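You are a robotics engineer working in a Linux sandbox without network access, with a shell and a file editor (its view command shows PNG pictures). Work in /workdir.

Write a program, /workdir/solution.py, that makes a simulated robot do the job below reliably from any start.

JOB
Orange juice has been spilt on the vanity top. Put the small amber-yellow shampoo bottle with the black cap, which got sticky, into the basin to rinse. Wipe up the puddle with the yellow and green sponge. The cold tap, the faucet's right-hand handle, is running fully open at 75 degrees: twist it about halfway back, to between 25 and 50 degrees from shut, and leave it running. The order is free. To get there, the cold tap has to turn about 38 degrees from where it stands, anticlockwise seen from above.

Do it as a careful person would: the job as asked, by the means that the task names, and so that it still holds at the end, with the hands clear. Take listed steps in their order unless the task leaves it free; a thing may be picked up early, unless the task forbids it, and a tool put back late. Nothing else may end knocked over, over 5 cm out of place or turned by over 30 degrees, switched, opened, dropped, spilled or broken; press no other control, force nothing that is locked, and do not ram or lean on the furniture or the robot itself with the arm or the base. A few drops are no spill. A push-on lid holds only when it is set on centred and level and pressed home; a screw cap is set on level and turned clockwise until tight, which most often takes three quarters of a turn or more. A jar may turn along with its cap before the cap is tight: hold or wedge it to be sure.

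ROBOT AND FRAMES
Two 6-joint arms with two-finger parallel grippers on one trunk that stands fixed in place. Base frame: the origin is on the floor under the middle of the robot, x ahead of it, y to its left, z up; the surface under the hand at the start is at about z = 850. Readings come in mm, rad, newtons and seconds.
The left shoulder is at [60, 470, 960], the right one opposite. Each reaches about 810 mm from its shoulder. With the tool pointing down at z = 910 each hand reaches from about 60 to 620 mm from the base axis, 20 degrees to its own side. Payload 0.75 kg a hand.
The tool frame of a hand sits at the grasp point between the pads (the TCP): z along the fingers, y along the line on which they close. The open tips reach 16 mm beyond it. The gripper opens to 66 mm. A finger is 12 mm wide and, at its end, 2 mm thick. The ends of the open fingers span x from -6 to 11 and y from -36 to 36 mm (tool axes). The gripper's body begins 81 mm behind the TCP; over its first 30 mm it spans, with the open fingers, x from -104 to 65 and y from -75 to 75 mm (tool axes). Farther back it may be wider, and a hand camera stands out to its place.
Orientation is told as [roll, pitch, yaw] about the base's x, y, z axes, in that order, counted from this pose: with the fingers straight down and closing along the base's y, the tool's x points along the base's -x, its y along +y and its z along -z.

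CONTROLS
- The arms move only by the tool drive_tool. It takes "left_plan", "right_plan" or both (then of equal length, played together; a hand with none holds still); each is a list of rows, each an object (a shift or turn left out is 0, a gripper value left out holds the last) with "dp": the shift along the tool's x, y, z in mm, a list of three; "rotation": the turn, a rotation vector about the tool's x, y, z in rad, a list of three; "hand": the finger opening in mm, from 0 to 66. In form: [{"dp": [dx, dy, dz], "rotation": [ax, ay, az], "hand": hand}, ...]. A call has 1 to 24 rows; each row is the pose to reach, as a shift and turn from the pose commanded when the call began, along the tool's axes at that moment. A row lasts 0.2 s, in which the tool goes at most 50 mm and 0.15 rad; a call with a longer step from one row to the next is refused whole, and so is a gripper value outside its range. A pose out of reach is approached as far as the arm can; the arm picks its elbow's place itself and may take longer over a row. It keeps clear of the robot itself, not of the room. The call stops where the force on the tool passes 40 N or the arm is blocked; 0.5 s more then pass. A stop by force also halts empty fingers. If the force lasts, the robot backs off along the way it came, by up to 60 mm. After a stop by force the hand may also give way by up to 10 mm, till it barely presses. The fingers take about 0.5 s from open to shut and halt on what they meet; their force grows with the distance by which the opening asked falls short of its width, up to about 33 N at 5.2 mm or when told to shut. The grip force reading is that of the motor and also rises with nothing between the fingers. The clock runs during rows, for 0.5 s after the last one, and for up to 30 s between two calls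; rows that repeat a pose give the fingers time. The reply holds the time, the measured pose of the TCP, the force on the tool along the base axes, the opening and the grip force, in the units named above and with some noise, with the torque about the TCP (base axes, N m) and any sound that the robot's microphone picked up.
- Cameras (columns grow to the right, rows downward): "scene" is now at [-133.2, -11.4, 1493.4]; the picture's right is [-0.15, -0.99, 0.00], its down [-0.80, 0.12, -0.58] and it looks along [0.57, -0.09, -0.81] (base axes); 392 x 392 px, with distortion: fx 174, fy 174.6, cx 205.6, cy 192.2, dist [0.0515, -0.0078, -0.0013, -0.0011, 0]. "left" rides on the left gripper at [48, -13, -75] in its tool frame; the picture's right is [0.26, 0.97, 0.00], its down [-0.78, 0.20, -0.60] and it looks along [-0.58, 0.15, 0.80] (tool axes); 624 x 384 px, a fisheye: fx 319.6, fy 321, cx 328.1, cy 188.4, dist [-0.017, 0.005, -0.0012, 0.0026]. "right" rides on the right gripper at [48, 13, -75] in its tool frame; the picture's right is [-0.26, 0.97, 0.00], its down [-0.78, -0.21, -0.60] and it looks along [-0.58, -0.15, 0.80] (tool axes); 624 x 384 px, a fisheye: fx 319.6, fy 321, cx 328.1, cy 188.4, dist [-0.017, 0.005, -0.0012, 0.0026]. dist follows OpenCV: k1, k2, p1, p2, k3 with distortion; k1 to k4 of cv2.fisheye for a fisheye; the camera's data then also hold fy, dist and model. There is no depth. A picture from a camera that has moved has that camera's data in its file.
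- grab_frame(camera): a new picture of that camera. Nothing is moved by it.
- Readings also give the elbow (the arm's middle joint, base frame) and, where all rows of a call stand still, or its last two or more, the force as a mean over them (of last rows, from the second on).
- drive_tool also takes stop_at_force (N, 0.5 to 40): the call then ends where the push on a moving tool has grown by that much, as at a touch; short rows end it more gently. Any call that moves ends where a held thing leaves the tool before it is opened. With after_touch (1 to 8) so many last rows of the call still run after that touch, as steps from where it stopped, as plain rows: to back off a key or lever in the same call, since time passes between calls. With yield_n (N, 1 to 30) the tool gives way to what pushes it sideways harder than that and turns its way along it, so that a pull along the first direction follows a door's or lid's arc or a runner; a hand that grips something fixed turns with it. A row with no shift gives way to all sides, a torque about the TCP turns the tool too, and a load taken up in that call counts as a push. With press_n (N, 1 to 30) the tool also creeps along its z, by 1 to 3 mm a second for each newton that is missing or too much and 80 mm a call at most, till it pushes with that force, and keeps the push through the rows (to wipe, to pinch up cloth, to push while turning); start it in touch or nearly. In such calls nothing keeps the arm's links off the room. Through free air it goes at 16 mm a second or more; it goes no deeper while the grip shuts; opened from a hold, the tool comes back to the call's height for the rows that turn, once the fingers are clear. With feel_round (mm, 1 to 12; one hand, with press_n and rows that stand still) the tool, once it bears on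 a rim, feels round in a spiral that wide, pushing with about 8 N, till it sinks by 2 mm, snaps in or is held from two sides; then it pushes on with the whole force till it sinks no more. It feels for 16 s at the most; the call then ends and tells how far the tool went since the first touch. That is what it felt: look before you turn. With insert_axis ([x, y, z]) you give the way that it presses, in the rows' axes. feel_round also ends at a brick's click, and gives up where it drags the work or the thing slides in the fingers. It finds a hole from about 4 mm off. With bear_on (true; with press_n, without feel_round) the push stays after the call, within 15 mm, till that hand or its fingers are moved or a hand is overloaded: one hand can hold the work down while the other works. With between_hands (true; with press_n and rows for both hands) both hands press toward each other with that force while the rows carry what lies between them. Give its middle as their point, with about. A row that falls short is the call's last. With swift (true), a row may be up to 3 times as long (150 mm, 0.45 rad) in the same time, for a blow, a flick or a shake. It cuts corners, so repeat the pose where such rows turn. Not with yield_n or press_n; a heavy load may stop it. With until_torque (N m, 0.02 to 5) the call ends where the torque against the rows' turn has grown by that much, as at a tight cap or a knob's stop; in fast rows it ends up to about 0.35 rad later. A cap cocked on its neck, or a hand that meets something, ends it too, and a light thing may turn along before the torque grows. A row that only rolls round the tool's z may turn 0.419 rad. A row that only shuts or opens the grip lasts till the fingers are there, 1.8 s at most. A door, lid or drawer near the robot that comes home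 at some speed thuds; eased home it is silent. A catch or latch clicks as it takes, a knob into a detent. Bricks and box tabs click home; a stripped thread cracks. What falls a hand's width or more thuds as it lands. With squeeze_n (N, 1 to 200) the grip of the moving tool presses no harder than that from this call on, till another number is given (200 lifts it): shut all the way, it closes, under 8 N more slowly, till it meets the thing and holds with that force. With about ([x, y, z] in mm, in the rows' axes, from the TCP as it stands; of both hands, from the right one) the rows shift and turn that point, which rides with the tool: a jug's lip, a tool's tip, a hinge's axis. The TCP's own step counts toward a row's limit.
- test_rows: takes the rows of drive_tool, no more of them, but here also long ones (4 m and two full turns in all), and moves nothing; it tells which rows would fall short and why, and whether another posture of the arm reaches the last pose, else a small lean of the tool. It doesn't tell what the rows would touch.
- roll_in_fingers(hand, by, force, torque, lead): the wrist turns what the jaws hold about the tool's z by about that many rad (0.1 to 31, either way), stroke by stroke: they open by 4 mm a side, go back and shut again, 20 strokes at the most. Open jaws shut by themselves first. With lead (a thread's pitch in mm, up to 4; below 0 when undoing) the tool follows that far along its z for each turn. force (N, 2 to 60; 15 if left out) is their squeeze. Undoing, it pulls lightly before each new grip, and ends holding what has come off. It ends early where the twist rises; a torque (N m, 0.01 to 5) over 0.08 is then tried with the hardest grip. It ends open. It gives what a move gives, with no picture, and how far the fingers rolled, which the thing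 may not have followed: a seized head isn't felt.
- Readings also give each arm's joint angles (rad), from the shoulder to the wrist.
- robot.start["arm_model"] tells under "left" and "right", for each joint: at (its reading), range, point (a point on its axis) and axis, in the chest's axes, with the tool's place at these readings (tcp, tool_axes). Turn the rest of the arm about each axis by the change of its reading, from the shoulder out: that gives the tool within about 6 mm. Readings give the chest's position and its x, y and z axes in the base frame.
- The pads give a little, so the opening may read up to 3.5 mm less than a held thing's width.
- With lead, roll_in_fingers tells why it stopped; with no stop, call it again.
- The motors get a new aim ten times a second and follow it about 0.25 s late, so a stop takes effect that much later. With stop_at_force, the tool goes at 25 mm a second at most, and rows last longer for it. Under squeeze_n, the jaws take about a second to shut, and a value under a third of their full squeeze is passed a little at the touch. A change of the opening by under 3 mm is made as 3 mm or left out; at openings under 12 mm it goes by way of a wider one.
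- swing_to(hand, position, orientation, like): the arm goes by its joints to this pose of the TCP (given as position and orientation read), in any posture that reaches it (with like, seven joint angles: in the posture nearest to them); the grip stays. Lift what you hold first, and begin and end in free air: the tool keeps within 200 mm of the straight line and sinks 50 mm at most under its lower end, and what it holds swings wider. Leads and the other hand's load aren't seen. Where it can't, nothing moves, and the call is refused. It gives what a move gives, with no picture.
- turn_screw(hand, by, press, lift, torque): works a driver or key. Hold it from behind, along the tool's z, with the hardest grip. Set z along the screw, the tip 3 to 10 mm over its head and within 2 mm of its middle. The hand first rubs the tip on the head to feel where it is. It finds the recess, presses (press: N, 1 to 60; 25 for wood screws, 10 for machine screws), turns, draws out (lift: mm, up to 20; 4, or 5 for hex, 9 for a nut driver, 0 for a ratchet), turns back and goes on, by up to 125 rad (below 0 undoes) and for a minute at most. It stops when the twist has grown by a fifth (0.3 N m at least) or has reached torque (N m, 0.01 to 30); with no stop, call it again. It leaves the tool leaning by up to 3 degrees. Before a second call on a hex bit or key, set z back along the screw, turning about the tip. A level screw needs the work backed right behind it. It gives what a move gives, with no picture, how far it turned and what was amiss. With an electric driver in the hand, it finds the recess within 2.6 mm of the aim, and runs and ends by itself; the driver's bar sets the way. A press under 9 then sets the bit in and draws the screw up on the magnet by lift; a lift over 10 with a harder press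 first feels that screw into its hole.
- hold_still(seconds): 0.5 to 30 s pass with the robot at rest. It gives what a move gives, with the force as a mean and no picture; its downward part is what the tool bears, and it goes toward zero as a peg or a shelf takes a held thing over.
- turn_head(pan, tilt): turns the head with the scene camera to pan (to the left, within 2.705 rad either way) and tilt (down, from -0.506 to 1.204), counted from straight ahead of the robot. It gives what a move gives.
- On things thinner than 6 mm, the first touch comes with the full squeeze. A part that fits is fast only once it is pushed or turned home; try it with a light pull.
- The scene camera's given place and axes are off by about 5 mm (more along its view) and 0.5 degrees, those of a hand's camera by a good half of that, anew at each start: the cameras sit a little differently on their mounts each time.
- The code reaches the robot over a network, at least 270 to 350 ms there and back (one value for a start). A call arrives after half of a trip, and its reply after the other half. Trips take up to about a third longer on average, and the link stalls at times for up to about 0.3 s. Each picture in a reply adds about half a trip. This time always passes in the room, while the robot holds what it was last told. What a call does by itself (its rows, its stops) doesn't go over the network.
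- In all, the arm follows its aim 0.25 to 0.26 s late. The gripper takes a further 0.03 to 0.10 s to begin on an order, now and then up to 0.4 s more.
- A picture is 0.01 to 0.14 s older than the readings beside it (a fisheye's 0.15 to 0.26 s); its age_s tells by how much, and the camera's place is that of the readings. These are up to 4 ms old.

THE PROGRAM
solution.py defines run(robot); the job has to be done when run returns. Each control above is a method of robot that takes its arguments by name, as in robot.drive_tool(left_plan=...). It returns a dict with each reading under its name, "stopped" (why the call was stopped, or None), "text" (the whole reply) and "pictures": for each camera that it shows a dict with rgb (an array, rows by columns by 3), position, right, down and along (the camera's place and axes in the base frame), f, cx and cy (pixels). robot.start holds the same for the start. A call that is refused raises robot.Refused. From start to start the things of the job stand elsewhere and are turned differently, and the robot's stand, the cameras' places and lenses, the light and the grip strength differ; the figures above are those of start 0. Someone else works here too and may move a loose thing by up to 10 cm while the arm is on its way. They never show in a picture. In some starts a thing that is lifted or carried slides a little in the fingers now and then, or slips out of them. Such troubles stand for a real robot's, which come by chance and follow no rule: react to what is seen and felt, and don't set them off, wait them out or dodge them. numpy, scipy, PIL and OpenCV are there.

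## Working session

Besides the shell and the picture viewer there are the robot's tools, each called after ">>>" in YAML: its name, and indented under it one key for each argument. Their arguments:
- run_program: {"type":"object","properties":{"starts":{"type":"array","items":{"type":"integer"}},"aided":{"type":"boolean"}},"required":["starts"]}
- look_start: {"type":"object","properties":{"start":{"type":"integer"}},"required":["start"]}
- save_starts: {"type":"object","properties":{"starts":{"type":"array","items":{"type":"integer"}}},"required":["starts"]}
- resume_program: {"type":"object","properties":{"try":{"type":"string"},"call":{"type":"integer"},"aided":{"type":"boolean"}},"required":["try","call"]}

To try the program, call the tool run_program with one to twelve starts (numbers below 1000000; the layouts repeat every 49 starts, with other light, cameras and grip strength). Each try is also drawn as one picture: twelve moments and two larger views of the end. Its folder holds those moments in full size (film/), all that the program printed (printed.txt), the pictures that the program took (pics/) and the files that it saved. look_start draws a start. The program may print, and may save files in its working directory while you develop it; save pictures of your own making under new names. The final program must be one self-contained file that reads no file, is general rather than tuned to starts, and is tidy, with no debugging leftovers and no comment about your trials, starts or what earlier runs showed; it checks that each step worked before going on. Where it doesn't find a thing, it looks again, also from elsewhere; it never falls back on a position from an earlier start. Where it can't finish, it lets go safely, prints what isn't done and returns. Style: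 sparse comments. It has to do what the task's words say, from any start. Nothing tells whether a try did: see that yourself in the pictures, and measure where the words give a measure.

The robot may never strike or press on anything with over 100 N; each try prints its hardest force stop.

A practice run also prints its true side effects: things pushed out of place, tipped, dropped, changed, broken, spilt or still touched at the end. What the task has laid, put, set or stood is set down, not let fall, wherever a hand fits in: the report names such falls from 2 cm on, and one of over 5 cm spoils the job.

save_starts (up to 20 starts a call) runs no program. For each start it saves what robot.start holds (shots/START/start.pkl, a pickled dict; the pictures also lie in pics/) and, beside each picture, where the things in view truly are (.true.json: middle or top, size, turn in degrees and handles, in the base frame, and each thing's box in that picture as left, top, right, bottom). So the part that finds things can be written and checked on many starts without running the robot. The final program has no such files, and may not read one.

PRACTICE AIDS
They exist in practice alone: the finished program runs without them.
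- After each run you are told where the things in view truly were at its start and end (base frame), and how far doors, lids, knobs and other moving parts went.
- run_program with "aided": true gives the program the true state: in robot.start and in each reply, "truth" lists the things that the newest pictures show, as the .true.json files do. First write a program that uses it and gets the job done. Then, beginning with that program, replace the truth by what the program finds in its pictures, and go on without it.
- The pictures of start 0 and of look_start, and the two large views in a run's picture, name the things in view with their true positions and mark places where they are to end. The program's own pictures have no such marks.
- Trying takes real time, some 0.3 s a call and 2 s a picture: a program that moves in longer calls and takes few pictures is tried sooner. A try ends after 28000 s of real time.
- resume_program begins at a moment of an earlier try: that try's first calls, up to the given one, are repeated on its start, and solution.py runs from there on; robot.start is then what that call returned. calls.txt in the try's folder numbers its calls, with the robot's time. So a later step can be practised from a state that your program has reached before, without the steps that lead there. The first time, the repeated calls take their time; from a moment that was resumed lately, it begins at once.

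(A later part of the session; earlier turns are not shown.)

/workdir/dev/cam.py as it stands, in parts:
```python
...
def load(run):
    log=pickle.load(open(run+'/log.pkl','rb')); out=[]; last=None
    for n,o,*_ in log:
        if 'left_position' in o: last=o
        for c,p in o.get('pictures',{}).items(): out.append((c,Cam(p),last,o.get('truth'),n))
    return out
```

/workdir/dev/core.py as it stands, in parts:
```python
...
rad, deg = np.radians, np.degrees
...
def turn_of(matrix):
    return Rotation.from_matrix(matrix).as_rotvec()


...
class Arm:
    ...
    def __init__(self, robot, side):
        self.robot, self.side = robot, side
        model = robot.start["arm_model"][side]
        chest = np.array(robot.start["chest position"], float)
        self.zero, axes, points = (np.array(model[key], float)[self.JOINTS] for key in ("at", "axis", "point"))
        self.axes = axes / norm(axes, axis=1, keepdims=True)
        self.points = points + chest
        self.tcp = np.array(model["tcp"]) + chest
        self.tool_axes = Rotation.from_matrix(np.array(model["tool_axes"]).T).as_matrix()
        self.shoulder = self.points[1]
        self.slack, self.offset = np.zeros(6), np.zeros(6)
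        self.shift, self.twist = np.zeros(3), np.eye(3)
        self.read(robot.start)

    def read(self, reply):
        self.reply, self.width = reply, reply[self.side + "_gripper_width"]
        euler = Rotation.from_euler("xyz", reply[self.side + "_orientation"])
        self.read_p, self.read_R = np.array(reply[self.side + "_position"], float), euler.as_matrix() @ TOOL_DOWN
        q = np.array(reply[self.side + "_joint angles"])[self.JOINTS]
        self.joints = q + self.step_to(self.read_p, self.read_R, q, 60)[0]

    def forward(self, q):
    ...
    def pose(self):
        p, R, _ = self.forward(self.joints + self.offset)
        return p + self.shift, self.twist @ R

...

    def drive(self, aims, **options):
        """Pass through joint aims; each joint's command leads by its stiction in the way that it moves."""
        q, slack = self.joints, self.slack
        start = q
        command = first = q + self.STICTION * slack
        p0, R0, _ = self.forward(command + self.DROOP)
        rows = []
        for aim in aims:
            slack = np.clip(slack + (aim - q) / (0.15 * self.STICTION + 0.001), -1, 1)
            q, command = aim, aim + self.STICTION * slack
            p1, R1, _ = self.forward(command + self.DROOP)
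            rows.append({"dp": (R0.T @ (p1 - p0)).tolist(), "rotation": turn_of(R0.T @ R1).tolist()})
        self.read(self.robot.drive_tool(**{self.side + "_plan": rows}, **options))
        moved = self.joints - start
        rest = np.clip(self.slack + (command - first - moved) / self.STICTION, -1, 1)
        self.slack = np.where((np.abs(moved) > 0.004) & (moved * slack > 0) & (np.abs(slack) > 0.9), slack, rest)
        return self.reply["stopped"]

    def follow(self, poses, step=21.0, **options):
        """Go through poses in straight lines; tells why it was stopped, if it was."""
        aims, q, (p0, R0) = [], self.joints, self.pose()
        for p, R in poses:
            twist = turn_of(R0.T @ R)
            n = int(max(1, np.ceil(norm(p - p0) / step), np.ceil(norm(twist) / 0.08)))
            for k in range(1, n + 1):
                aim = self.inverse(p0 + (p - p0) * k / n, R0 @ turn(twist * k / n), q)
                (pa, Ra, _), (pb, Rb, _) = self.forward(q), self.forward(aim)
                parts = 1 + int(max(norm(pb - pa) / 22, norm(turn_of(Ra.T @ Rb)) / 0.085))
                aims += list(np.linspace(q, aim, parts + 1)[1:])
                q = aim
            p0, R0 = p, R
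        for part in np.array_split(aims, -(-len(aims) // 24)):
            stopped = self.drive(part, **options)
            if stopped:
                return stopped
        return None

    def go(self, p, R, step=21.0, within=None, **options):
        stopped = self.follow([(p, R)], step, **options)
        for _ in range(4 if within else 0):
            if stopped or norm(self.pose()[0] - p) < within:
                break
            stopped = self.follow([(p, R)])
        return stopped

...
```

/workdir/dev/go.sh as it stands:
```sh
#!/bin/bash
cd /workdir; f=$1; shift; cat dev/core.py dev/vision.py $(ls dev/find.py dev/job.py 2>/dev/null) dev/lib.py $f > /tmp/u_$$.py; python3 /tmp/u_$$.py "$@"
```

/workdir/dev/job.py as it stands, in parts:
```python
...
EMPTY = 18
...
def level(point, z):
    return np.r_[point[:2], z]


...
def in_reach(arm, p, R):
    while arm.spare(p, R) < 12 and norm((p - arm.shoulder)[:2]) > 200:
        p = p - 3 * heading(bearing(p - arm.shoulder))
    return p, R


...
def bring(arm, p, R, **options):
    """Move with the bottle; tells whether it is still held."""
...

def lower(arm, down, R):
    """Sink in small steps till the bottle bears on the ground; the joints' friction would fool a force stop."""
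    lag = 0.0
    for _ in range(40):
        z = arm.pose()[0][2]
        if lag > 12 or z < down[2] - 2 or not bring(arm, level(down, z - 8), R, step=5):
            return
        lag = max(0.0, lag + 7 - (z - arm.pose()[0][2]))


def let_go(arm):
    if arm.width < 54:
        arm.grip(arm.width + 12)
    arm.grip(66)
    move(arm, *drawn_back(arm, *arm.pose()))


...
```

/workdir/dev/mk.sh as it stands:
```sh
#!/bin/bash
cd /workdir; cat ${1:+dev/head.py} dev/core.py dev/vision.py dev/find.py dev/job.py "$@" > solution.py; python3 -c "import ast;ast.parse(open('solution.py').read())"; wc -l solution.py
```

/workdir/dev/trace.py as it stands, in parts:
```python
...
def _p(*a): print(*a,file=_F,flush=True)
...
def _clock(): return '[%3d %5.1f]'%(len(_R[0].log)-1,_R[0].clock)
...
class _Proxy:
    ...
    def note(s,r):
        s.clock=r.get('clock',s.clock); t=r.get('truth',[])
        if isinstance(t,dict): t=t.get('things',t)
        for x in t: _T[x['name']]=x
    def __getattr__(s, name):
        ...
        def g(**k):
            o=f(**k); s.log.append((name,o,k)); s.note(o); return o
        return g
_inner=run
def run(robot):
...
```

>>> run_program:
  starts: [30,31,32,33]

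```text
start 30: the program ran to its end; ended at 345 s after 200 calls; force stops 0; side effects: none; picture: runs/026_start30/film.png
truly, at the start (base frame, mm): small shampoo bottle middle [402.0, -205.0, 893.0], turned -123.0 degrees; basin top [513.0, 270.0, 682.0], turned -90.0 degrees; sponge middle [419.0, -46.0, 866.0]; cold tap middle [720.0, 210.0, 915.0], turned to 75.0 degrees (shut 0.0, open 75.0); lid middle [402.0, -205.0, 932.0], turned -123.0 degrees
truly, at the end (base frame, mm): small shampoo bottle middle [509.0, 319.0, 725.0], turned -132.0 degrees; basin top [513.0, 270.0, 682.0], turned -90.0 degrees; sponge middle [412.0, -49.0, 866.0]; cold tap middle [729.0, 196.0, 915.0], turned to 37.5 degrees (shut 0.0, open 75.0); lid middle [509.0, 319.0, 764.0], turned -132.0 degrees; drain stopper middle [513.0, 270.0, 694.0], slid to 0.0 (shut 0.0, open 10.0); hot tap middle [745.0, 354.0, 915.0], turned to 0.0 degrees (shut 0.0, open 75.0)
truly, parts that move: cold tap turns from 0 (shut) to 75 (open) degrees: 75 at the start, 37.5 to 75 on the way, 37.5 at the end; drain stopper slides from 0 (shut) to 10 (open) mm: 0 at the start, 0 to 0 on the way, 0 at the end; sanitiser pump slides from 0 (shut) to 13 (open) mm: -0 at the start, -0 to -0 on the way, -0 at the end; drain knob slides from 0 (shut) to 30 (open) mm: -0 at the start, -0 to -0 on the way, -0 at the end; hot tap turns from 0 (shut) to 75 (open) degrees: 0 at the start, 0 to 0 on the way, 0 at the end

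start 31: the program ran to its end; ended at 323 s after 194 calls; force stops 0; side effects: none; picture: runs/026_start31/film.png
truly, at the start (base frame, mm): small shampoo bottle middle [436.0, -67.0, 893.0], turned 43.0 degrees; basin top [513.0, 270.0, 682.0], turned -90.0 degrees; sponge middle [619.0, -27.0, 866.0]; cold tap middle [720.0, 210.0, 915.0], turned to 75.0 degrees (shut 0.0, open 75.0); lid middle [436.0, -67.0, 932.0], turned 43.0 degrees; drain stopper middle [513.0, 270.0, 694.0], slid to 0.0 (shut 0.0, open 10.0)
truly, at the end (base frame, mm): small shampoo bottle middle [513.0, 321.0, 725.0], turned 20.0 degrees; basin top [513.0, 270.0, 682.0], turned -90.0 degrees; sponge middle [614.0, -32.0, 866.0]; cold tap middle [728.0, 197.0, 915.0], turned to 39.7 degrees (shut 0.0, open 75.0); lid middle [513.0, 321.0, 764.0], turned 20.0 degrees; drain stopper middle [513.0, 270.0, 694.0], slid to 0.0 (shut 0.0, open 10.0); hot tap middle [745.0, 354.0, 915.0], turned to 0.0 degrees (shut 0.0, open 75.0)
truly, parts that move: cold tap turns from 0 (shut) to 75 (open) degrees: 75 at the start, 39.7 to 75 on the way, 39.7 at the end; drain stopper slides from 0 (shut) to 10 (open) mm: 0 at the start, 0 to 0 on the way, 0 at the end; sanitiser pump slides from 0 (shut) to 13 (open) mm: -0 at the start, -0 to -0 on the way, -0 at the end; drain knob slides from 0 (shut) to 30 (open) mm: -0 at the start, -0 to -0 on the way, -0 at the end; hot tap turns from 0 (shut) to 75 (open) degrees: 0 at the start, 0 to 0 on the way, 0 at the end

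start 32: the program ran to its end; ended at 346 s after 204 calls; force stops 0; side effects: none; picture: runs/026_start32/film.png
truly, at the start (base frame, mm): small shampoo bottle middle [431.0, -163.0, 893.0], turned 22.0 degrees; basin top [513.0, 270.0, 682.0], turned -90.0 degrees; sponge middle [590.0, -53.0, 866.0]; cold tap middle [720.0, 210.0, 915.0], turned to 75.0 degrees (shut 0.0, open 75.0); lid middle [431.0, -163.0, 932.0], turned 22.0 degrees
truly, at the end (base frame, mm): small shampoo bottle middle [530.0, 313.0, 698.0], turned -81.0 degrees; basin top [513.0, 270.0, 682.0], turned -90.0 degrees; sponge middle [589.0, -39.0, 866.0]; cold tap middle [729.0, 196.0, 915.0], turned to 38.1 degrees (shut 0.0, open 75.0); lid middle [491.0, 307.0, 698.0], turned -81.0 degrees; drain stopper middle [513.0, 270.0, 694.0], slid to 0.0 (shut 0.0, open 10.0); hot tap middle [745.0, 354.0, 915.0], turned to 0.0 degrees (shut 0.0, open 75.0)
truly, parts that move: cold tap turns from 0 (shut) to 75 (open) degrees: 75 at the start, 38.1 to 75 on the way, 38.1 at the end; drain stopper slides from 0 (shut) to 10 (open) mm: 0 at the start, 0 to 0 on the way, 0 at the end; sanitiser pump slides from 0 (shut) to 13 (open) mm: -0 at the start, -0 to -0 on the way, -0 at the end; drain knob slides from 0 (shut) to 30 (open) mm: -0 at the start, -0 to -0 on the way, 0 at the end; hot tap turns from 0 (shut) to 75 (open) degrees: 0 at the start, 0 to 0 on the way, 0 at the end

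start 33: the program ran to its end; ended at 339 s after 205 calls; force stops 1, the hardest at 50 N; side effects: none; picture: runs/026_start33/film.png
truly, at the start (base frame, mm): small shampoo bottle middle [432.0, -185.0, 893.0], turned 102.0 degrees; basin top [513.0, 270.0, 682.0], turned -90.0 degrees; sponge middle [458.0, -40.0, 866.0]; cold tap middle [720.0, 210.0, 915.0], turned to 75.0 degrees (shut 0.0, open 75.0); lid middle [432.0, -185.0, 932.0], turned 102.0 degrees
truly, at the end (base frame, mm): small shampoo bottle middle [504.0, 320.0, 725.0], turned 101.0 degrees; basin top [513.0, 270.0, 682.0], turned -90.0 degrees; sponge middle [450.0, -42.0, 866.0]; cold tap middle [729.0, 196.0, 915.0], turned to 38.9 degrees (shut 0.0, open 75.0); lid middle [504.0, 320.0, 764.0], turned 101.0 degrees; drain stopper middle [513.0, 270.0, 694.0], slid to 0.0 (shut 0.0, open 10.0); hot tap middle [745.0, 354.0, 915.0], turned to 0.0 degrees (shut 0.0, open 75.0)
truly, parts that move: cold tap turns from 0 (shut) to 75 (open) degrees: 75 at the start, 38.9 to 75 on the way, 38.9 at the end; drain stopper slides from 0 (shut) to 10 (open) mm: 0 at the start, 0 to 0 on the way, 0 at the end; sanitiser pump slides from 0 (shut) to 13 (open) mm: -0 at the start, -0 to -0 on the way, -0 at the end; drain knob slides from 0 (shut) to 30 (open) mm: -0 at the start, -0 to -0 on the way, -0 at the end; hot tap turns from 0 (shut) to 75 (open) degrees: 0 at the start, 0 to 0 on the way, 0 at the end
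```

```bash
cd /workdir; cp solution.py dev/clean_026.py; sed -n 60,105p runs/026_start32/calls.txt | cut -c1-150; ls runs/026_start32/pics | grep png | tr '\n' ' '; ls runs/026_start32 runs/026_start32/film; grep -n -i "stop" runs/026_start33/calls.txt runs/026_start33/printed.txt; head -3 runs/026_start33/calls.txt
```

```text
60 102.4 s drive_tool
61 103.7 s drive_tool
62 105.0 s drive_tool
63 106.3 s drive_tool
64 107.6 s drive_tool
65 109.1 s drive_tool
66 111.0 s drive_tool
67 113.0 s drive_tool
68 113.4 s grab_frame
69 115.6 s drive_tool
70 120.3 s drive_tool
71 123.6 s drive_tool
72 124.9 s drive_tool
73 125.2 s grab_frame
74 129.2 s drive_tool
75 130.9 s drive_tool
76 131.2 s grab_frame
77 133.3 s drive_tool
78 134.3 s drive_tool
79 134.7 s grab_frame
80 137.1 s drive_tool
81 137.4 s grab_frame
82 140.0 s drive_tool
83 142.7 s drive_tool
84 144.4 s drive_tool
85 145.7 s drive_tool
86 146.9 s drive_tool
87 148.3 s drive_tool
88 149.7 s drive_tool
89 151.0 s drive_tool
90 152.2 s drive_tool
91 153.5 s drive_tool
92 154.8 s drive_tool
93 156.3 s drive_tool
94 157.8 s drive_tool
95 161.6 s drive_tool
96 161.9 s grab_frame
97 164.9 s drive_tool
98 169.7 s drive_tool
99 173.3 s drive_tool
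100 173.7 s grab_frame
101 176.6 s drive_tool
102 178.8 s drive_tool
103 180.3 s drive_tool
104 180.7 s grab_frame
105 183.4 s drive_tool
000_left.png 000_right.png 000_scene.png 002_right.png 005_left.png 007_right.png 010_left.png 014_left.png 016_left.png 019_left.png 025_left.png 041_left.png 044_left.png 046_left.png 050_right.png 053_right.png 058_right.png 062_right.png 064_right.png 067_right.png 069_right.png 072_right.png 085_right.png 092_left.png 096_left.png 099_left.png 101_left.png 119_left.png 124_right.png 129_right.png 137_right.png 146_right.png 156_right.png 165_right.png 173_right.png 180_right.png 188_right.png 196_right.png 205_right.png 215_right.png 222_right.png 231_right.png 237_right.png 239_right.png runs/026_start32:
calls.txt
film
film.png
pics
printed.txt
solution.py

runs/026_start32/film:
00_0s.png
01_21s.png
02_44s.png
03_67s.png
04_91s.png
05_109s.png
06_140s.png
07_165s.png
08_204s.png
09_241s.png
10_300s.png
11_346s.png
1 4.0 s drive_tool
2 4.4 s grab_frame
3 6.9 s drive_tool
```

View /workdir/runs/026_start32/film.png

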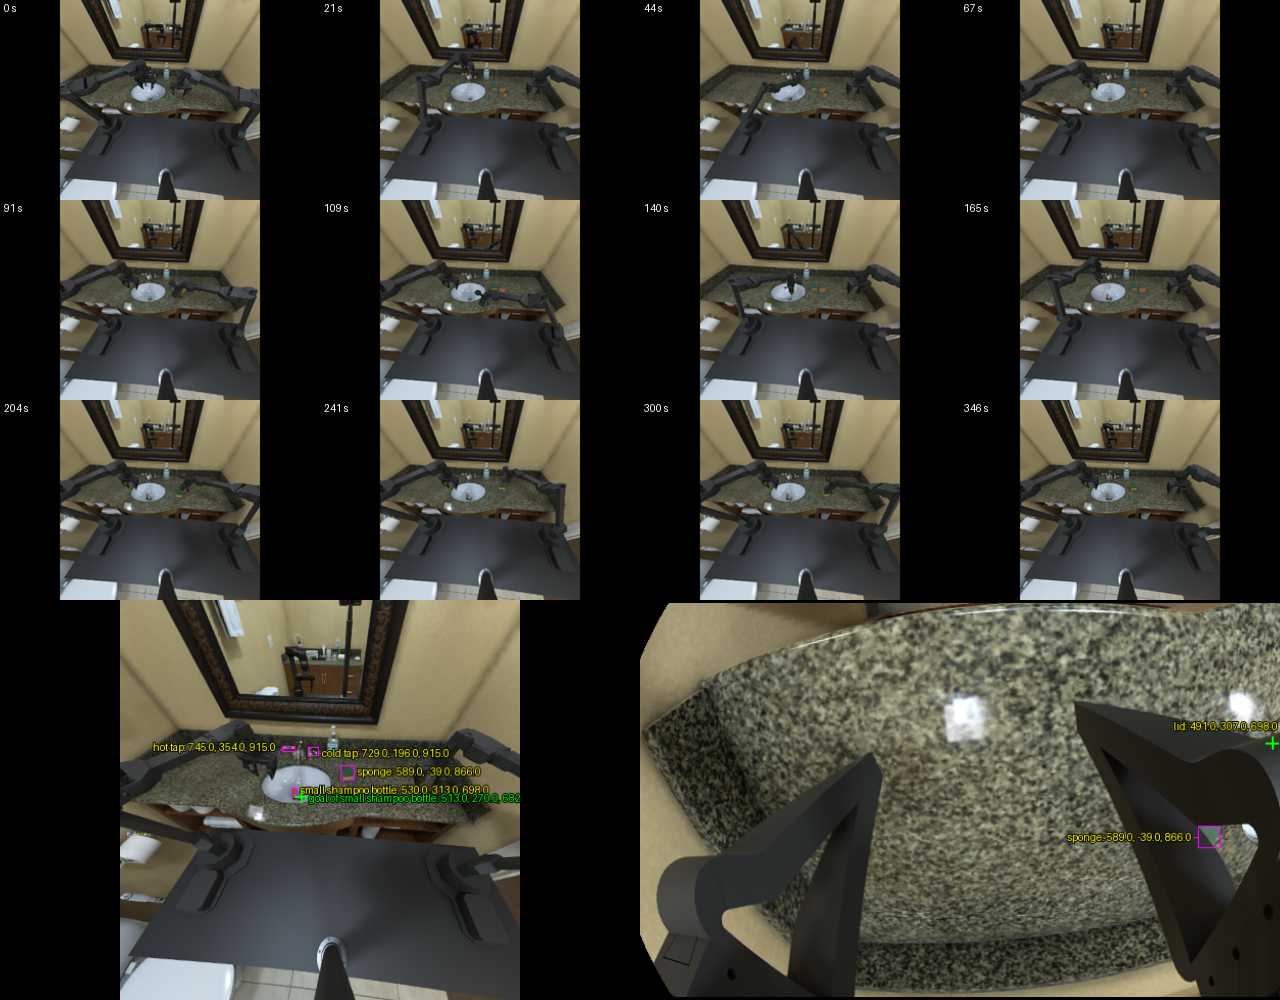

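```bash
cd /workdir && cat > dev/u33.py <<'EOF'
import re
for run in sys.argv[1:]:
    log=pickle.load(open(f'runs/{run}/log.pkl','rb')); tr=open(f'runs/{run}/trace.txt').read()
    for c in [int(c) for c in re.findall(r'\[\s*(\d+) +[\d.]+\] +lowered',tr)][-1:]:
        print(run)
        for i in range(c-4,c+4):
            n,o,k=log[i]; h='left' if 'left_plan' in k else 'right'
            if n!='drive_tool': continue
            T={t['name']:t for t in o.get('truth',[])}; b=T.get('small shampoo bottle',{})
            print('  ',i,h[0],np.array(k[h+'_plan'][-1].get('dp',[0,0,0])),np.array(o[h+'_position']),deg(o[h+'_orientation']),o[h+'_force'],o[h+'_gripper_width'],b.get('centre'),b.get('tilt'))
EOF
dev/go.sh dev/u33.py 024_start6 024_start25 024_start29 022_start11 022_start12
cat > solution.py <<'EOF'
def run(robot):
    def show(tag, r):
        g = robot.grab_frame(camera="left")
        t = g.get("truth", [])
        t = t.get("things", t) if isinstance(t, dict) else t
        print(tag, r["left_position"], r["left_orientation"], r["left_force"], r["left_gripper_width"],
              [(x["name"], x["centre"], x.get("tilt")) for x in t if "sham" in x["name"] or "lid" in x["name"]])
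    r = robot.start
    show("lowered", r)
    r = robot.drive_tool(left_plan=[{"hand": r["left_gripper_width"] + 12}] * 2)
    show("ajar", r)
    r = robot.drive_tool(left_plan=[{"hand": 66.0}] * 2)
    show("open", r)
EOF
```

```text
024_start6
   91 l [ 0.6 -0.8  8.2] [509.4 269.8 727.1] [  0.5  -0.5 -87.8] [-6.8, 4.3, 5.9] 29.4 [510.0, 275.0, 737.0] 0
   92 l [ 0.9 -0.5  8. ] [508.5 269.9 718.9] [  0.4  -0.5 -87.8] [-9.6, 4.9, 6.1] 29.4 [509.0, 276.0, 729.0] 0
   93 l [1.4 0.7 8. ] [511.9 269.3 714.5] [  0.4  -0.4 -88. ] [-16.4, 7.7, 9.5] 29.4 [512.0, 275.0, 725.0] 0
   94 l [ 2.6 -7.7 10.6] [512.4 269.2 714.1] [  1.   -0.6 -87.9] [10.1, -4.3, 16.3] 29.4 [512.0, 274.0, 725.0] 0
   95 l [ 1.2 -3.6  7.9] [512.2 269.2 714.1] [  1.2  -1.  -87.7] [4.5, -0.3, 21.3] 29.4 [512.0, 274.0, 725.0] 0
   96 l [0 0 0] [504.3 272.7 698.1] [ -0.4  -0.3 -87.5] [5.7, -1.7, 8.0] 41.3 [508.0, 274.0, 725.0] 0
   97 l [0 0 0] [503.  272.3 698.4] [ -0.5  -0.1 -87.4] [0.8, -0.6, 3.6] 64.8 [508.0, 274.0, 725.0] 0
   98 l [  -2.     1.5 -295.9] [506.8 272.8 969.5] [ -1.3   0.1 -87.5] [-2.5, 0.0, -8.4] 66.1 [508.0, 274.0, 725.0] 0
024_start25
   86 l [-0.7  0.2  7.6] [509.8 314.4 729.7] [  0.6   1.7 -93.9] [-3.7, 2.1, 5.7] 30.1 [510.0, 319.0, 739.0] 1
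   87 l [ 1.3 -5.3  9.2] [508.2 315.5 722.7] [  0.2   1.9 -93.5] [2.9, -1.1, 4.7] 30.1 [508.0, 320.0, 732.0] 0
   88 l [-1.2 -0.8  7.6] [506.  314.7 715.8] [ -0.1   1.6 -93.9] [-3.0, 2.6, 6.1] 30.1 [506.0, 319.0, 725.0] 0
   89 l [1.4 2.7 7.2] [509.3 314.4 715.4] [  0.7   1.7 -94. ] [-14.9, 5.4, 20.0] 30.1 [509.0, 319.0, 725.0] 0
   90 l [ 0.1 -2.8  8. ] [511.8 313.4 715.2] [  1.    1.5 -93.7] [-11.9, 3.4, 24.8] 30.1 [512.0, 318.0, 725.0] 0
   91 l [0 0 0] [504.1 316.5 698.3] [ -0.8   1.8 -93.4] [-8.2, 3.0, 6.5] 42.2 [509.0, 318.0, 725.0] 0
   92 l [0 0 0] [503.2 316.3 698.4] [ -1.1   1.8 -93.3] [-1.6, -0.2, 10.4] 63.9 [509.0, 318.0, 725.0] 0
   93 l [  10.7   -0.  -290.7] [507.7 318.8 966.6] [ -1.5   2.9 -92.4] [-2.2, 0.7, -9.2] 66.0 [509.0, 318.0, 725.0] 0
024_start29
   79 l [-4.5  1.7  6.5] [503.7 322.2 728.5] [ -1.   -0.7 -89.6] [-11.0, 4.0, 5.5] 29.1 [504.0, 325.0, 738.0] 0
   80 l [2.9 1.1 8. ] [504.8 322.2 720.5] [ -0.8  -0.7 -89.8] [-8.2, 1.4, 4.9] 29.1 [505.0, 325.0, 730.0] 0
   81 l [ 2.  -0.2  8. ] [506.  322.7 715.6] [ -0.6  -0.7 -89.5] [-14.5, 4.0, 8.6] 29.1 [506.0, 326.0, 725.0] 0
   82 l [-0.1 -2.   8. ] [507.8 322.5 715.4] [ -0.1  -0.8 -89.8] [-9.9, 2.9, 18.1] 29.1 [507.0, 325.0, 725.0] 1
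   83 l [-0.5 -4.1  8. ] [509.5 321.7 715.1] [  0.   -0.9 -89.8] [-13.8, 5.2, 24.8] 29.4 [509.0, 324.0, 725.0] 0
   84 l [0 0 0] [509.9 321.5 714.9] [  0.2  -1.  -89.8] [9.3, -3.1, -1.5] 41.2 [509.0, 324.0, 725.0] 0
   85 l [0 0 0] [510.1 321.6 714.8] [  0.4  -1.1 -89.8] [8.8, -3.2, -1.5] 66.1 [509.0, 324.0, 725.0] 0
   86 l [  -4.    -5.9 -275.7] [502.6 322.2 953.3] [ -3.   -0.5 -90.3] [1.5, 0.0, -7.2] 66.1 [509.0, 324.0, 725.0] 0
022_start11
   85 l [-5.5  2.   6.7] [503.8 316.9 734.2] [ -0.1  -2.1 -85.6] [-14.1, 5.5, 4.9] 29.0 [504.0, 320.0, 739.0] 0
   86 l [ 3.6 -2.2  9.4] [504.  316.7 727. ] [  0.2  -1.9 -85.7] [-5.1, 1.5, 5.1] 29.0 [504.0, 320.0, 732.0] 0
   87 l [0.9 1.4 7. ] [503.8 316.7 720.1] [  0.2  -2.  -85.8] [-14.2, 3.3, 9.7] 29.0 [504.0, 319.0, 725.0] 0
   88 l [0.8 2.1 6.9] [509.4 315.8 720. ] [  1.4  -2.6 -85.9] [-14.3, 4.5, 18.7] 29.0 [509.0, 318.0, 725.0] 1
   89 l [ 5.2 -9.6  9.1] [509.9 315.8 719.6] [  1.3  -2.5 -85.7] [-11.5, 2.4, 20.7] 29.0 [510.0, 318.0, 725.0] 0
   90 l [0 0 0] [501.8 319.9 703.6] [ -0.7  -1.8 -85.5] [-1.0, -1.1, 4.3] 41.0 [507.0, 319.0, 725.0] 0
   91 l [0 0 0] [501.8 319.9 703.6] [ -0.7  -1.8 -85.5] [2.6, -2.0, 3.4] 66.0 [507.0, 319.0, 725.0] 0
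   92 l [ -12.1   -1.  -290.1] [502.  318.6 973.1] [ -1.2  -2.2 -87.3] [-0.8, 0.2, -8.3] 66.0 [507.0, 319.0, 725.0] 0
022_start12
   103 l [2.  5.6 6.1] [502.9 322.  737.1] [ -3.8   1.1 -91.3] [-15.1, 5.0, 6.1] 29.1 [502.0, 322.0, 738.0] 0
   104 l [-4.8  0.1  7.9] [503.8 318.7 729.6] [ -3.2   0.9 -91.4] [-12.8, 4.9, 5.2] 29.1 [503.0, 318.0, 730.0] 1
   105 l [3.9 0.8 7.9] [504.3 319.3 724.4] [ -3.3   1.2 -91.5] [-14.8, 4.7, 11.4] 29.1 [504.0, 319.0, 725.0] 0
   106 l [ 0.1 -0.6  8. ] [507.7 318.6 724.3] [ -2.9   0.9 -91.2] [-15.6, 4.4, 19.4] 29.2 [507.0, 318.0, 725.0] 0
   107 l [ 3.1 -8.4 10.7] [508.9 318.4 724. ] [ -2.5   0.6 -91.3] [4.9, -2.8, 25.8] 29.2 [509.0, 318.0, 725.0] 0
   108 l [0 0 0] [499.1 322.6 706.3] [ -4.3   1.2 -91.2] [5.0, -1.7, 4.3] 41.2 [504.0, 318.0, 725.0] 0
   109 l [0 0 0] [498.5 323.  705.7] [ -4.3   1.3 -91.3] [6.1, -1.3, 3.3] 66.0 [504.0, 318.0, 725.0] 0
   110 l [   6.   -16.8 -286.5] [502.3 324.  970.3] [ -5.3   1.5 -91.3] [-1.4, -0.6, -9.0] 66.0 [504.0, 318.0, 725.0] 0
```

>>> resume_program:
  try: "026_start32"
  call: 92
  aided: true

```text
start 32: the program ran to its end; ended at 160 s after 5 calls; force stops 0; side effects: shampoo is still touched; shampoo/cap is still touched; sponge was laid on the spill, not wiped over it; picture: runs/027_start32/film.png
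truly, at the start (base frame, mm): small shampoo bottle middle [431.0, -163.0, 893.0], turned 22.0 degrees; basin top [513.0, 270.0, 682.0], turned -90.0 degrees; sponge middle [590.0, -53.0, 866.0]; cold tap middle [720.0, 210.0, 915.0], turned to 75.0 degrees (shut 0.0, open 75.0); lid middle [431.0, -163.0, 932.0], turned 22.0 degrees
truly, at the end (base frame, mm): small shampoo bottle middle [527.0, 321.0, 726.0], turned 16.0 degrees; basin top [513.0, 270.0, 682.0], turned -90.0 degrees; sponge middle [590.0, -53.0, 866.0]; cold tap middle [729.0, 196.0, 915.0], turned to 38.1 degrees (shut 0.0, open 75.0); drain stopper middle [513.0, 270.0, 694.0], slid to 0.0 (shut 0.0, open 10.0); lid middle [533.0, 322.0, 765.0], turned 16.0 degrees; hot tap middle [745.0, 354.0, 915.0], turned to 0.0 degrees (shut 0.0, open 75.0); spray bottle middle [402.0, 53.0, 503.0], turned -90.0 degrees; hand sanitiser bottle middle [767.0, 61.0, 941.0], turned -98.0 degrees
truly, parts that move: cold tap turns from 0 (shut) to 75 (open) degrees: 75 at the start, 38.1 to 75 on the way, 38.1 at the end; drain stopper slides from 0 (shut) to 10 (open) mm: 0 at the start, 0 to 0 on the way, 0 at the end; sanitiser pump slides from 0 (shut) to 13 (open) mm: -0 at the start, -0 to -0 on the way, -0 at the end; drain knob slides from 0 (shut) to 30 (open) mm: -0 at the start, -0 to -0 on the way, -0 at the end; hot tap turns from 0 (shut) to 75 (open) degrees: 0 at the start, 0 to 0 on the way, 0 at the end
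lowered [513.4, 319.8, 714.6] [0.0, -0.056, -1.503] [3.3, 0.2, 21.9] 29.4 [('small shampoo bottle', [513.0, 322.0, 725.0], 0), ('lid', [513.0, 322.0, 764.0], 0)]
ajar [506.7, 321.5, 702.6] [-0.023, -0.049, -1.501] [3.9, -0.9, 9.3] 41.6 [('small shampoo bottle', [512.0, 322.0, 725.0], 0), ('lid', [512.0, 322.0, 765.0], 0)]
open [505.5, 321.5, 700.6] [-0.028, -0.047, -1.499] [-5.7, 2.2, 8.6] 65.7 [('small shampoo bottle', [527.0, 321.0, 726.0], 9), ('lid', [533.0, 322.0, 765.0], 9)]
```

```bash
cd /workdir && python3 - <<'EOF'
s=open('dev/core.py').read()
a=s.index("    def drive(self"); b=s.index("    def follow(self")
new='''    def send(self, commands, **options):
        """Take the joints' command from the first of these through the others."""
        (p0, R0, _), *poses = (self.forward(command + self.DROOP) for command in commands)
        rows = [{"dp": (R0.T @ (p - p0)).tolist(), "rotation": turn_of(R0.T @ R).tolist()} for p, R, _ in poses]
        self.read(self.robot.drive_tool(**{self.side + "_plan": rows}, **options))

    def drive(self, aims, **options):
        """Pass through joint aims; each joint's command leads by its stiction in the way that it moves."""
        start, slack = self.joints, self.slack
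        commands = [start + self.STICTION * slack]
        for last, aim in zip([start, *aims], aims):
            slack = np.clip(slack + (aim - last) / (0.15 * self.STICTION + 0.001), -1, 1)
            commands.append(aim + self.STICTION * slack)
        self.send(commands, **options)
        moved, lead = self.joints - start, commands[-1] - self.joints
        sliding = (np.abs(moved) > 0.004) & (moved * slack > 0) & (np.abs(slack) > 0.9)
        self.slack = np.where(sliding, slack, np.clip(lead / self.STICTION, -1, 1))
        self.strain = lead - self.STICTION * self.slack
        return self.reply["stopped"]

'''
s=s[:a]+new+s[b:]
s=s.replace("self.slack, self.offset = np.zeros(6), np.zeros(6)","self.slack, self.strain, self.offset = np.zeros((3, 6))")
open('dev/core.py','w').write(s)
s=open('dev/job.py').read()
a=s.index("def lower(arm"); b=s.index("def let_go")
new='''def lower(arm, down, R):
    """Sink till the bottle bears on the ground, then ease off; the joints' friction would fool a force stop."""
    lag, strain = 0.0, np.zeros(6)
    for _ in range(40):
        z = arm.pose()[0][2]
        if lag > 12 or z < down[2] - 2:
            break
        if arm.width < EMPTY or arm.go(*in_reach(arm, level(down, z - 8), R), step=5):
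            return
        lag = max(0.0, lag + 7 - (z - arm.pose()[0][2]))
        strain = (strain + arm.strain) * (lag > 2)
    arm.send([arm.joints + strain, arm.joints])


'''
s=s[:a]+new+s[b:]
open('dev/job.py','w').write(s)
EOF
grep -n "stopped" runs/02[0-5]*/trace.txt | cut -c1-230 | head -20
```

```text
runs/020_start1/trace.txt:17:[ 51  83.9]    STOP right stopped in row 5 (right hand): the held thing left the tool; the comma [ 424.6 -145.3  944.9] [4.8, 6.2, 2.9] spare 142
runs/020_start10/trace.txt:17:[ 45  78.4]    STOP right stopped in row 6 (right hand): the held thing left the tool; the comma [327.4  21.8 947.3] [-4.4, -9.3, -2.7] spare 76
```

```bash
cd /workdir && python3 - <<'EOF'
s=open('dev/core.py').read()
old='''        self.strain = lead - self.STICTION * self.slack
        return self.reply["stopped"]
'''
new='''        self.strain = np.zeros(6) if self.reply["stopped"] else self.strain + lead - self.STICTION * self.slack
        return self.reply["stopped"]

    def ease_off(self):
        """Take back the part of the command that the joints could not follow."""
        self.send([self.joints + self.strain, self.joints])
'''
assert old in s; open('dev/core.py','w').write(s.replace(old,new))
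s=open('dev/job.py').read()
a=s.index("def lower(arm"); b=s.index("def let_go")
new='''def lower(arm, down, R):
    """Sink in small steps till the bottle bears on the ground; the joints' friction would fool a force stop."""
    lag = 0.0
    for _ in range(40):
        z = arm.pose()[0][2]
        if lag < 2:
            arm.strain = np.zeros(6)
        if lag > 12 or z < down[2] - 2 or not bring(arm, level(down, z - 8), R, step=5):
            break
        lag = max(0.0, lag + 7 - (z - arm.pose()[0][2]))
    arm.ease_off()


'''
s=s[:a]+new+s[b:]
open('dev/job.py','w').write(s)
s=open('dev/trace.py').read()
s=s.replace("o=f(**k); s.log.append((name,o,k)); s.note(o); return o","o=f(**k); s.log.append((name,o,k)); s.note(o)\n            if o.get('stopped'): _p(_clock(),'STOP*',o['stopped'][:90],list(k))\n            return o")
open('dev/trace.py','w').write(s)
EOF
dev/mk.sh dev/trace.py
```

```text
1044 solution.py
```

>>> run_program:
  starts: [32,33,4,27]
  aided: true

```text
start 32: the program ran to its end; ended at 411 s after 244 calls; force stops 0; side effects: none; picture: runs/028_start32/film.png
truly, at the start (base frame, mm): small shampoo bottle middle [431.0, -163.0, 893.0], turned 22.0 degrees; basin top [513.0, 270.0, 682.0], turned -90.0 degrees; sponge middle [590.0, -53.0, 866.0]; cold tap middle [720.0, 210.0, 915.0], turned to 75.0 degrees (shut 0.0, open 75.0); lid middle [431.0, -163.0, 932.0], turned 22.0 degrees
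truly, at the end (base frame, mm): small shampoo bottle middle [509.0, 323.0, 725.0], turned 15.0 degrees; basin top [513.0, 270.0, 682.0], turned -90.0 degrees; sponge middle [587.0, -38.0, 866.0]; cold tap middle [729.0, 196.0, 915.0], turned to 37.0 degrees (shut 0.0, open 75.0); lid middle [509.0, 323.0, 764.0], turned 15.0 degrees; drain stopper middle [513.0, 270.0, 694.0], slid to 0.0 (shut 0.0, open 10.0); hot tap middle [745.0, 354.0, 915.0], turned to 0.0 degrees (shut 0.0, open 75.0)
truly, parts that move: cold tap turns from 0 (shut) to 75 (open) degrees: 75 at the start, 37 to 75 on the way, 37 at the end; drain stopper slides from 0 (shut) to 10 (open) mm: 0 at the start, 0 to 0 on the way, 0 at the end; sanitiser pump slides from 0 (shut) to 13 (open) mm: -0 at the start, -0 to -0 on the way, -0 at the end; drain knob slides from 0 (shut) to 30 (open) mm: -0 at the start, -0 to -0 on the way, -0 at the end; hot tap turns from 0 (shut) to 75 (open) degrees: 0 at the start, 0 to 0 on the way, 0 at the end
[244 411.2] END cpu 56

start 33: the program ran to its end; ended at 348 s after 207 calls; force stops 0; side effects: none; picture: runs/028_start33/film.png
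truly, at the start (base frame, mm): small shampoo bottle middle [432.0, -185.0, 893.0], turned 102.0 degrees; basin top [513.0, 270.0, 682.0], turned -90.0 degrees; sponge middle [458.0, -40.0, 866.0]; cold tap middle [720.0, 210.0, 915.0], turned to 75.0 degrees (shut 0.0, open 75.0); lid middle [432.0, -185.0, 932.0], turned 102.0 degrees
truly, at the end (base frame, mm): small shampoo bottle middle [506.0, 320.0, 725.0], turned 100.0 degrees; basin top [513.0, 270.0, 682.0], turned -90.0 degrees; sponge middle [447.0, -38.0, 866.0]; cold tap middle [728.0, 197.0, 915.0], turned to 40.0 degrees (shut 0.0, open 75.0); lid middle [506.0, 320.0, 764.0], turned 100.0 degrees; drain stopper middle [513.0, 270.0, 694.0], slid to 0.0 (shut 0.0, open 10.0); hot tap middle [745.0, 354.0, 915.0], turned to 0.0 degrees (shut 0.0, open 75.0)
truly, parts that move: cold tap turns from 0 (shut) to 75 (open) degrees: 75 at the start, 40 to 75 on the way, 40 at the end; drain stopper slides from 0 (shut) to 10 (open) mm: 0 at the start, 0 to 0 on the way, 0 at the end; sanitiser pump slides from 0 (shut) to 13 (open) mm: -0 at the start, -0 to -0 on the way, -0 at the end; drain knob slides from 0 (shut) to 30 (open) mm: -0 at the start, -0 to -0 on the way, -0 at the end; hot tap turns from 0 (shut) to 75 (open) degrees: 0 at the start, 0 to 0 on the way, 0 at the end
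[207 347.6] END cpu 50

start 4: the program ran to its end; ended at 459 s after 278 calls; force stops 0; side effects: none; picture: runs/028_start4/film.png
truly, at the start (base frame, mm): small shampoo bottle middle [352.0, -176.0, 893.0], turned 39.0 degrees; basin top [513.0, 270.0, 682.0], turned -90.0 degrees; sponge middle [401.0, -56.0, 866.0]; cold tap middle [720.0, 210.0, 915.0], turned to 75.0 degrees (shut 0.0, open 75.0); lid middle [352.0, -176.0, 932.0], turned 39.0 degrees; drain stopper middle [513.0, 270.0, 694.0], slid to 0.0 (shut 0.0, open 10.0)
truly, at the end (base frame, mm): small shampoo bottle middle [511.0, 321.0, 725.0], turned 15.0 degrees; basin top [513.0, 270.0, 682.0], turned -90.0 degrees; sponge middle [392.0, -62.0, 866.0]; cold tap middle [728.0, 197.0, 915.0], turned to 40.7 degrees (shut 0.0, open 75.0); lid middle [511.0, 321.0, 764.0], turned 15.0 degrees; drain stopper middle [513.0, 270.0, 694.0], slid to 0.0 (shut 0.0, open 10.0); hot tap middle [745.0, 354.0, 915.0], turned to 0.0 degrees (shut 0.0, open 75.0)
truly, parts that move: cold tap turns from 0 (shut) to 75 (open) degrees: 75 at the start, 40.7 to 75 on the way, 40.7 at the end; drain stopper slides from 0 (shut) to 10 (open) mm: 0 at the start, 0 to 0 on the way, 0 at the end; sanitiser pump slides from 0 (shut) to 13 (open) mm: -0 at the start, -0 to -0 on the way, -0 at the end; drain knob slides from 0 (shut) to 30 (open) mm: -0 at the start, -0 to -0 on the way, -0 at the end; hot tap turns from 0 (shut) to 75 (open) degrees: 0 at the start, 0 to 0 on the way, 0 at the end
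[278 459.3] END cpu 70

start 27: the program ran to its end; ended at 348 s after 199 calls; force stops 0; side effects: none; picture: runs/028_start27/film.png
truly, at the start (base frame, mm): small shampoo bottle middle [415.0, -211.0, 893.0], turned -176.0 degrees; basin top [513.0, 270.0, 682.0], turned -90.0 degrees; sponge middle [454.0, -40.0, 866.0]; cold tap middle [720.0, 210.0, 915.0], turned to 75.0 degrees (shut 0.0, open 75.0); lid middle [415.0, -211.0, 932.0], turned -176.0 degrees; drain stopper middle [513.0, 270.0, 694.0], slid to 0.0 (shut 0.0, open 10.0); sanitiser pump middle [763.0, 62.0, 1059.0], slid to -0.0 (shut 0.0, open 13.0)
truly, at the end (base frame, mm): small shampoo bottle middle [506.0, 321.0, 725.0], turned 174.0 degrees; basin top [513.0, 270.0, 682.0], turned -90.0 degrees; sponge middle [445.0, -40.0, 866.0]; cold tap middle [728.0, 197.0, 915.0], turned to 41.1 degrees (shut 0.0, open 75.0); lid middle [506.0, 321.0, 764.0], turned 174.0 degrees; drain stopper middle [513.0, 270.0, 694.0], slid to 0.0 (shut 0.0, open 10.0); hot tap middle [745.0, 354.0, 915.0], turned to 0.0 degrees (shut 0.0, open 75.0)
truly, parts that move: cold tap turns from 0 (shut) to 75 (open) degrees: 75 at the start, 41.1 to 75 on the way, 41.1 at the end; drain stopper slides from 0 (shut) to 10 (open) mm: 0 at the start, 0 to 0 on the way, 0 at the end; sanitiser pump slides from 0 (shut) to 13 (open) mm: -0 at the start, -0 to -0 on the way, -0 at the end; drain knob slides from 0 (shut) to 30 (open) mm: -0 at the start, -0 to -0 on the way, -0 at the end; hot tap turns from 0 (shut) to 75 (open) degrees: 0 at the start, 0 to 0 on the way, 0 at the end
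[199 347.6] END cpu 47
```

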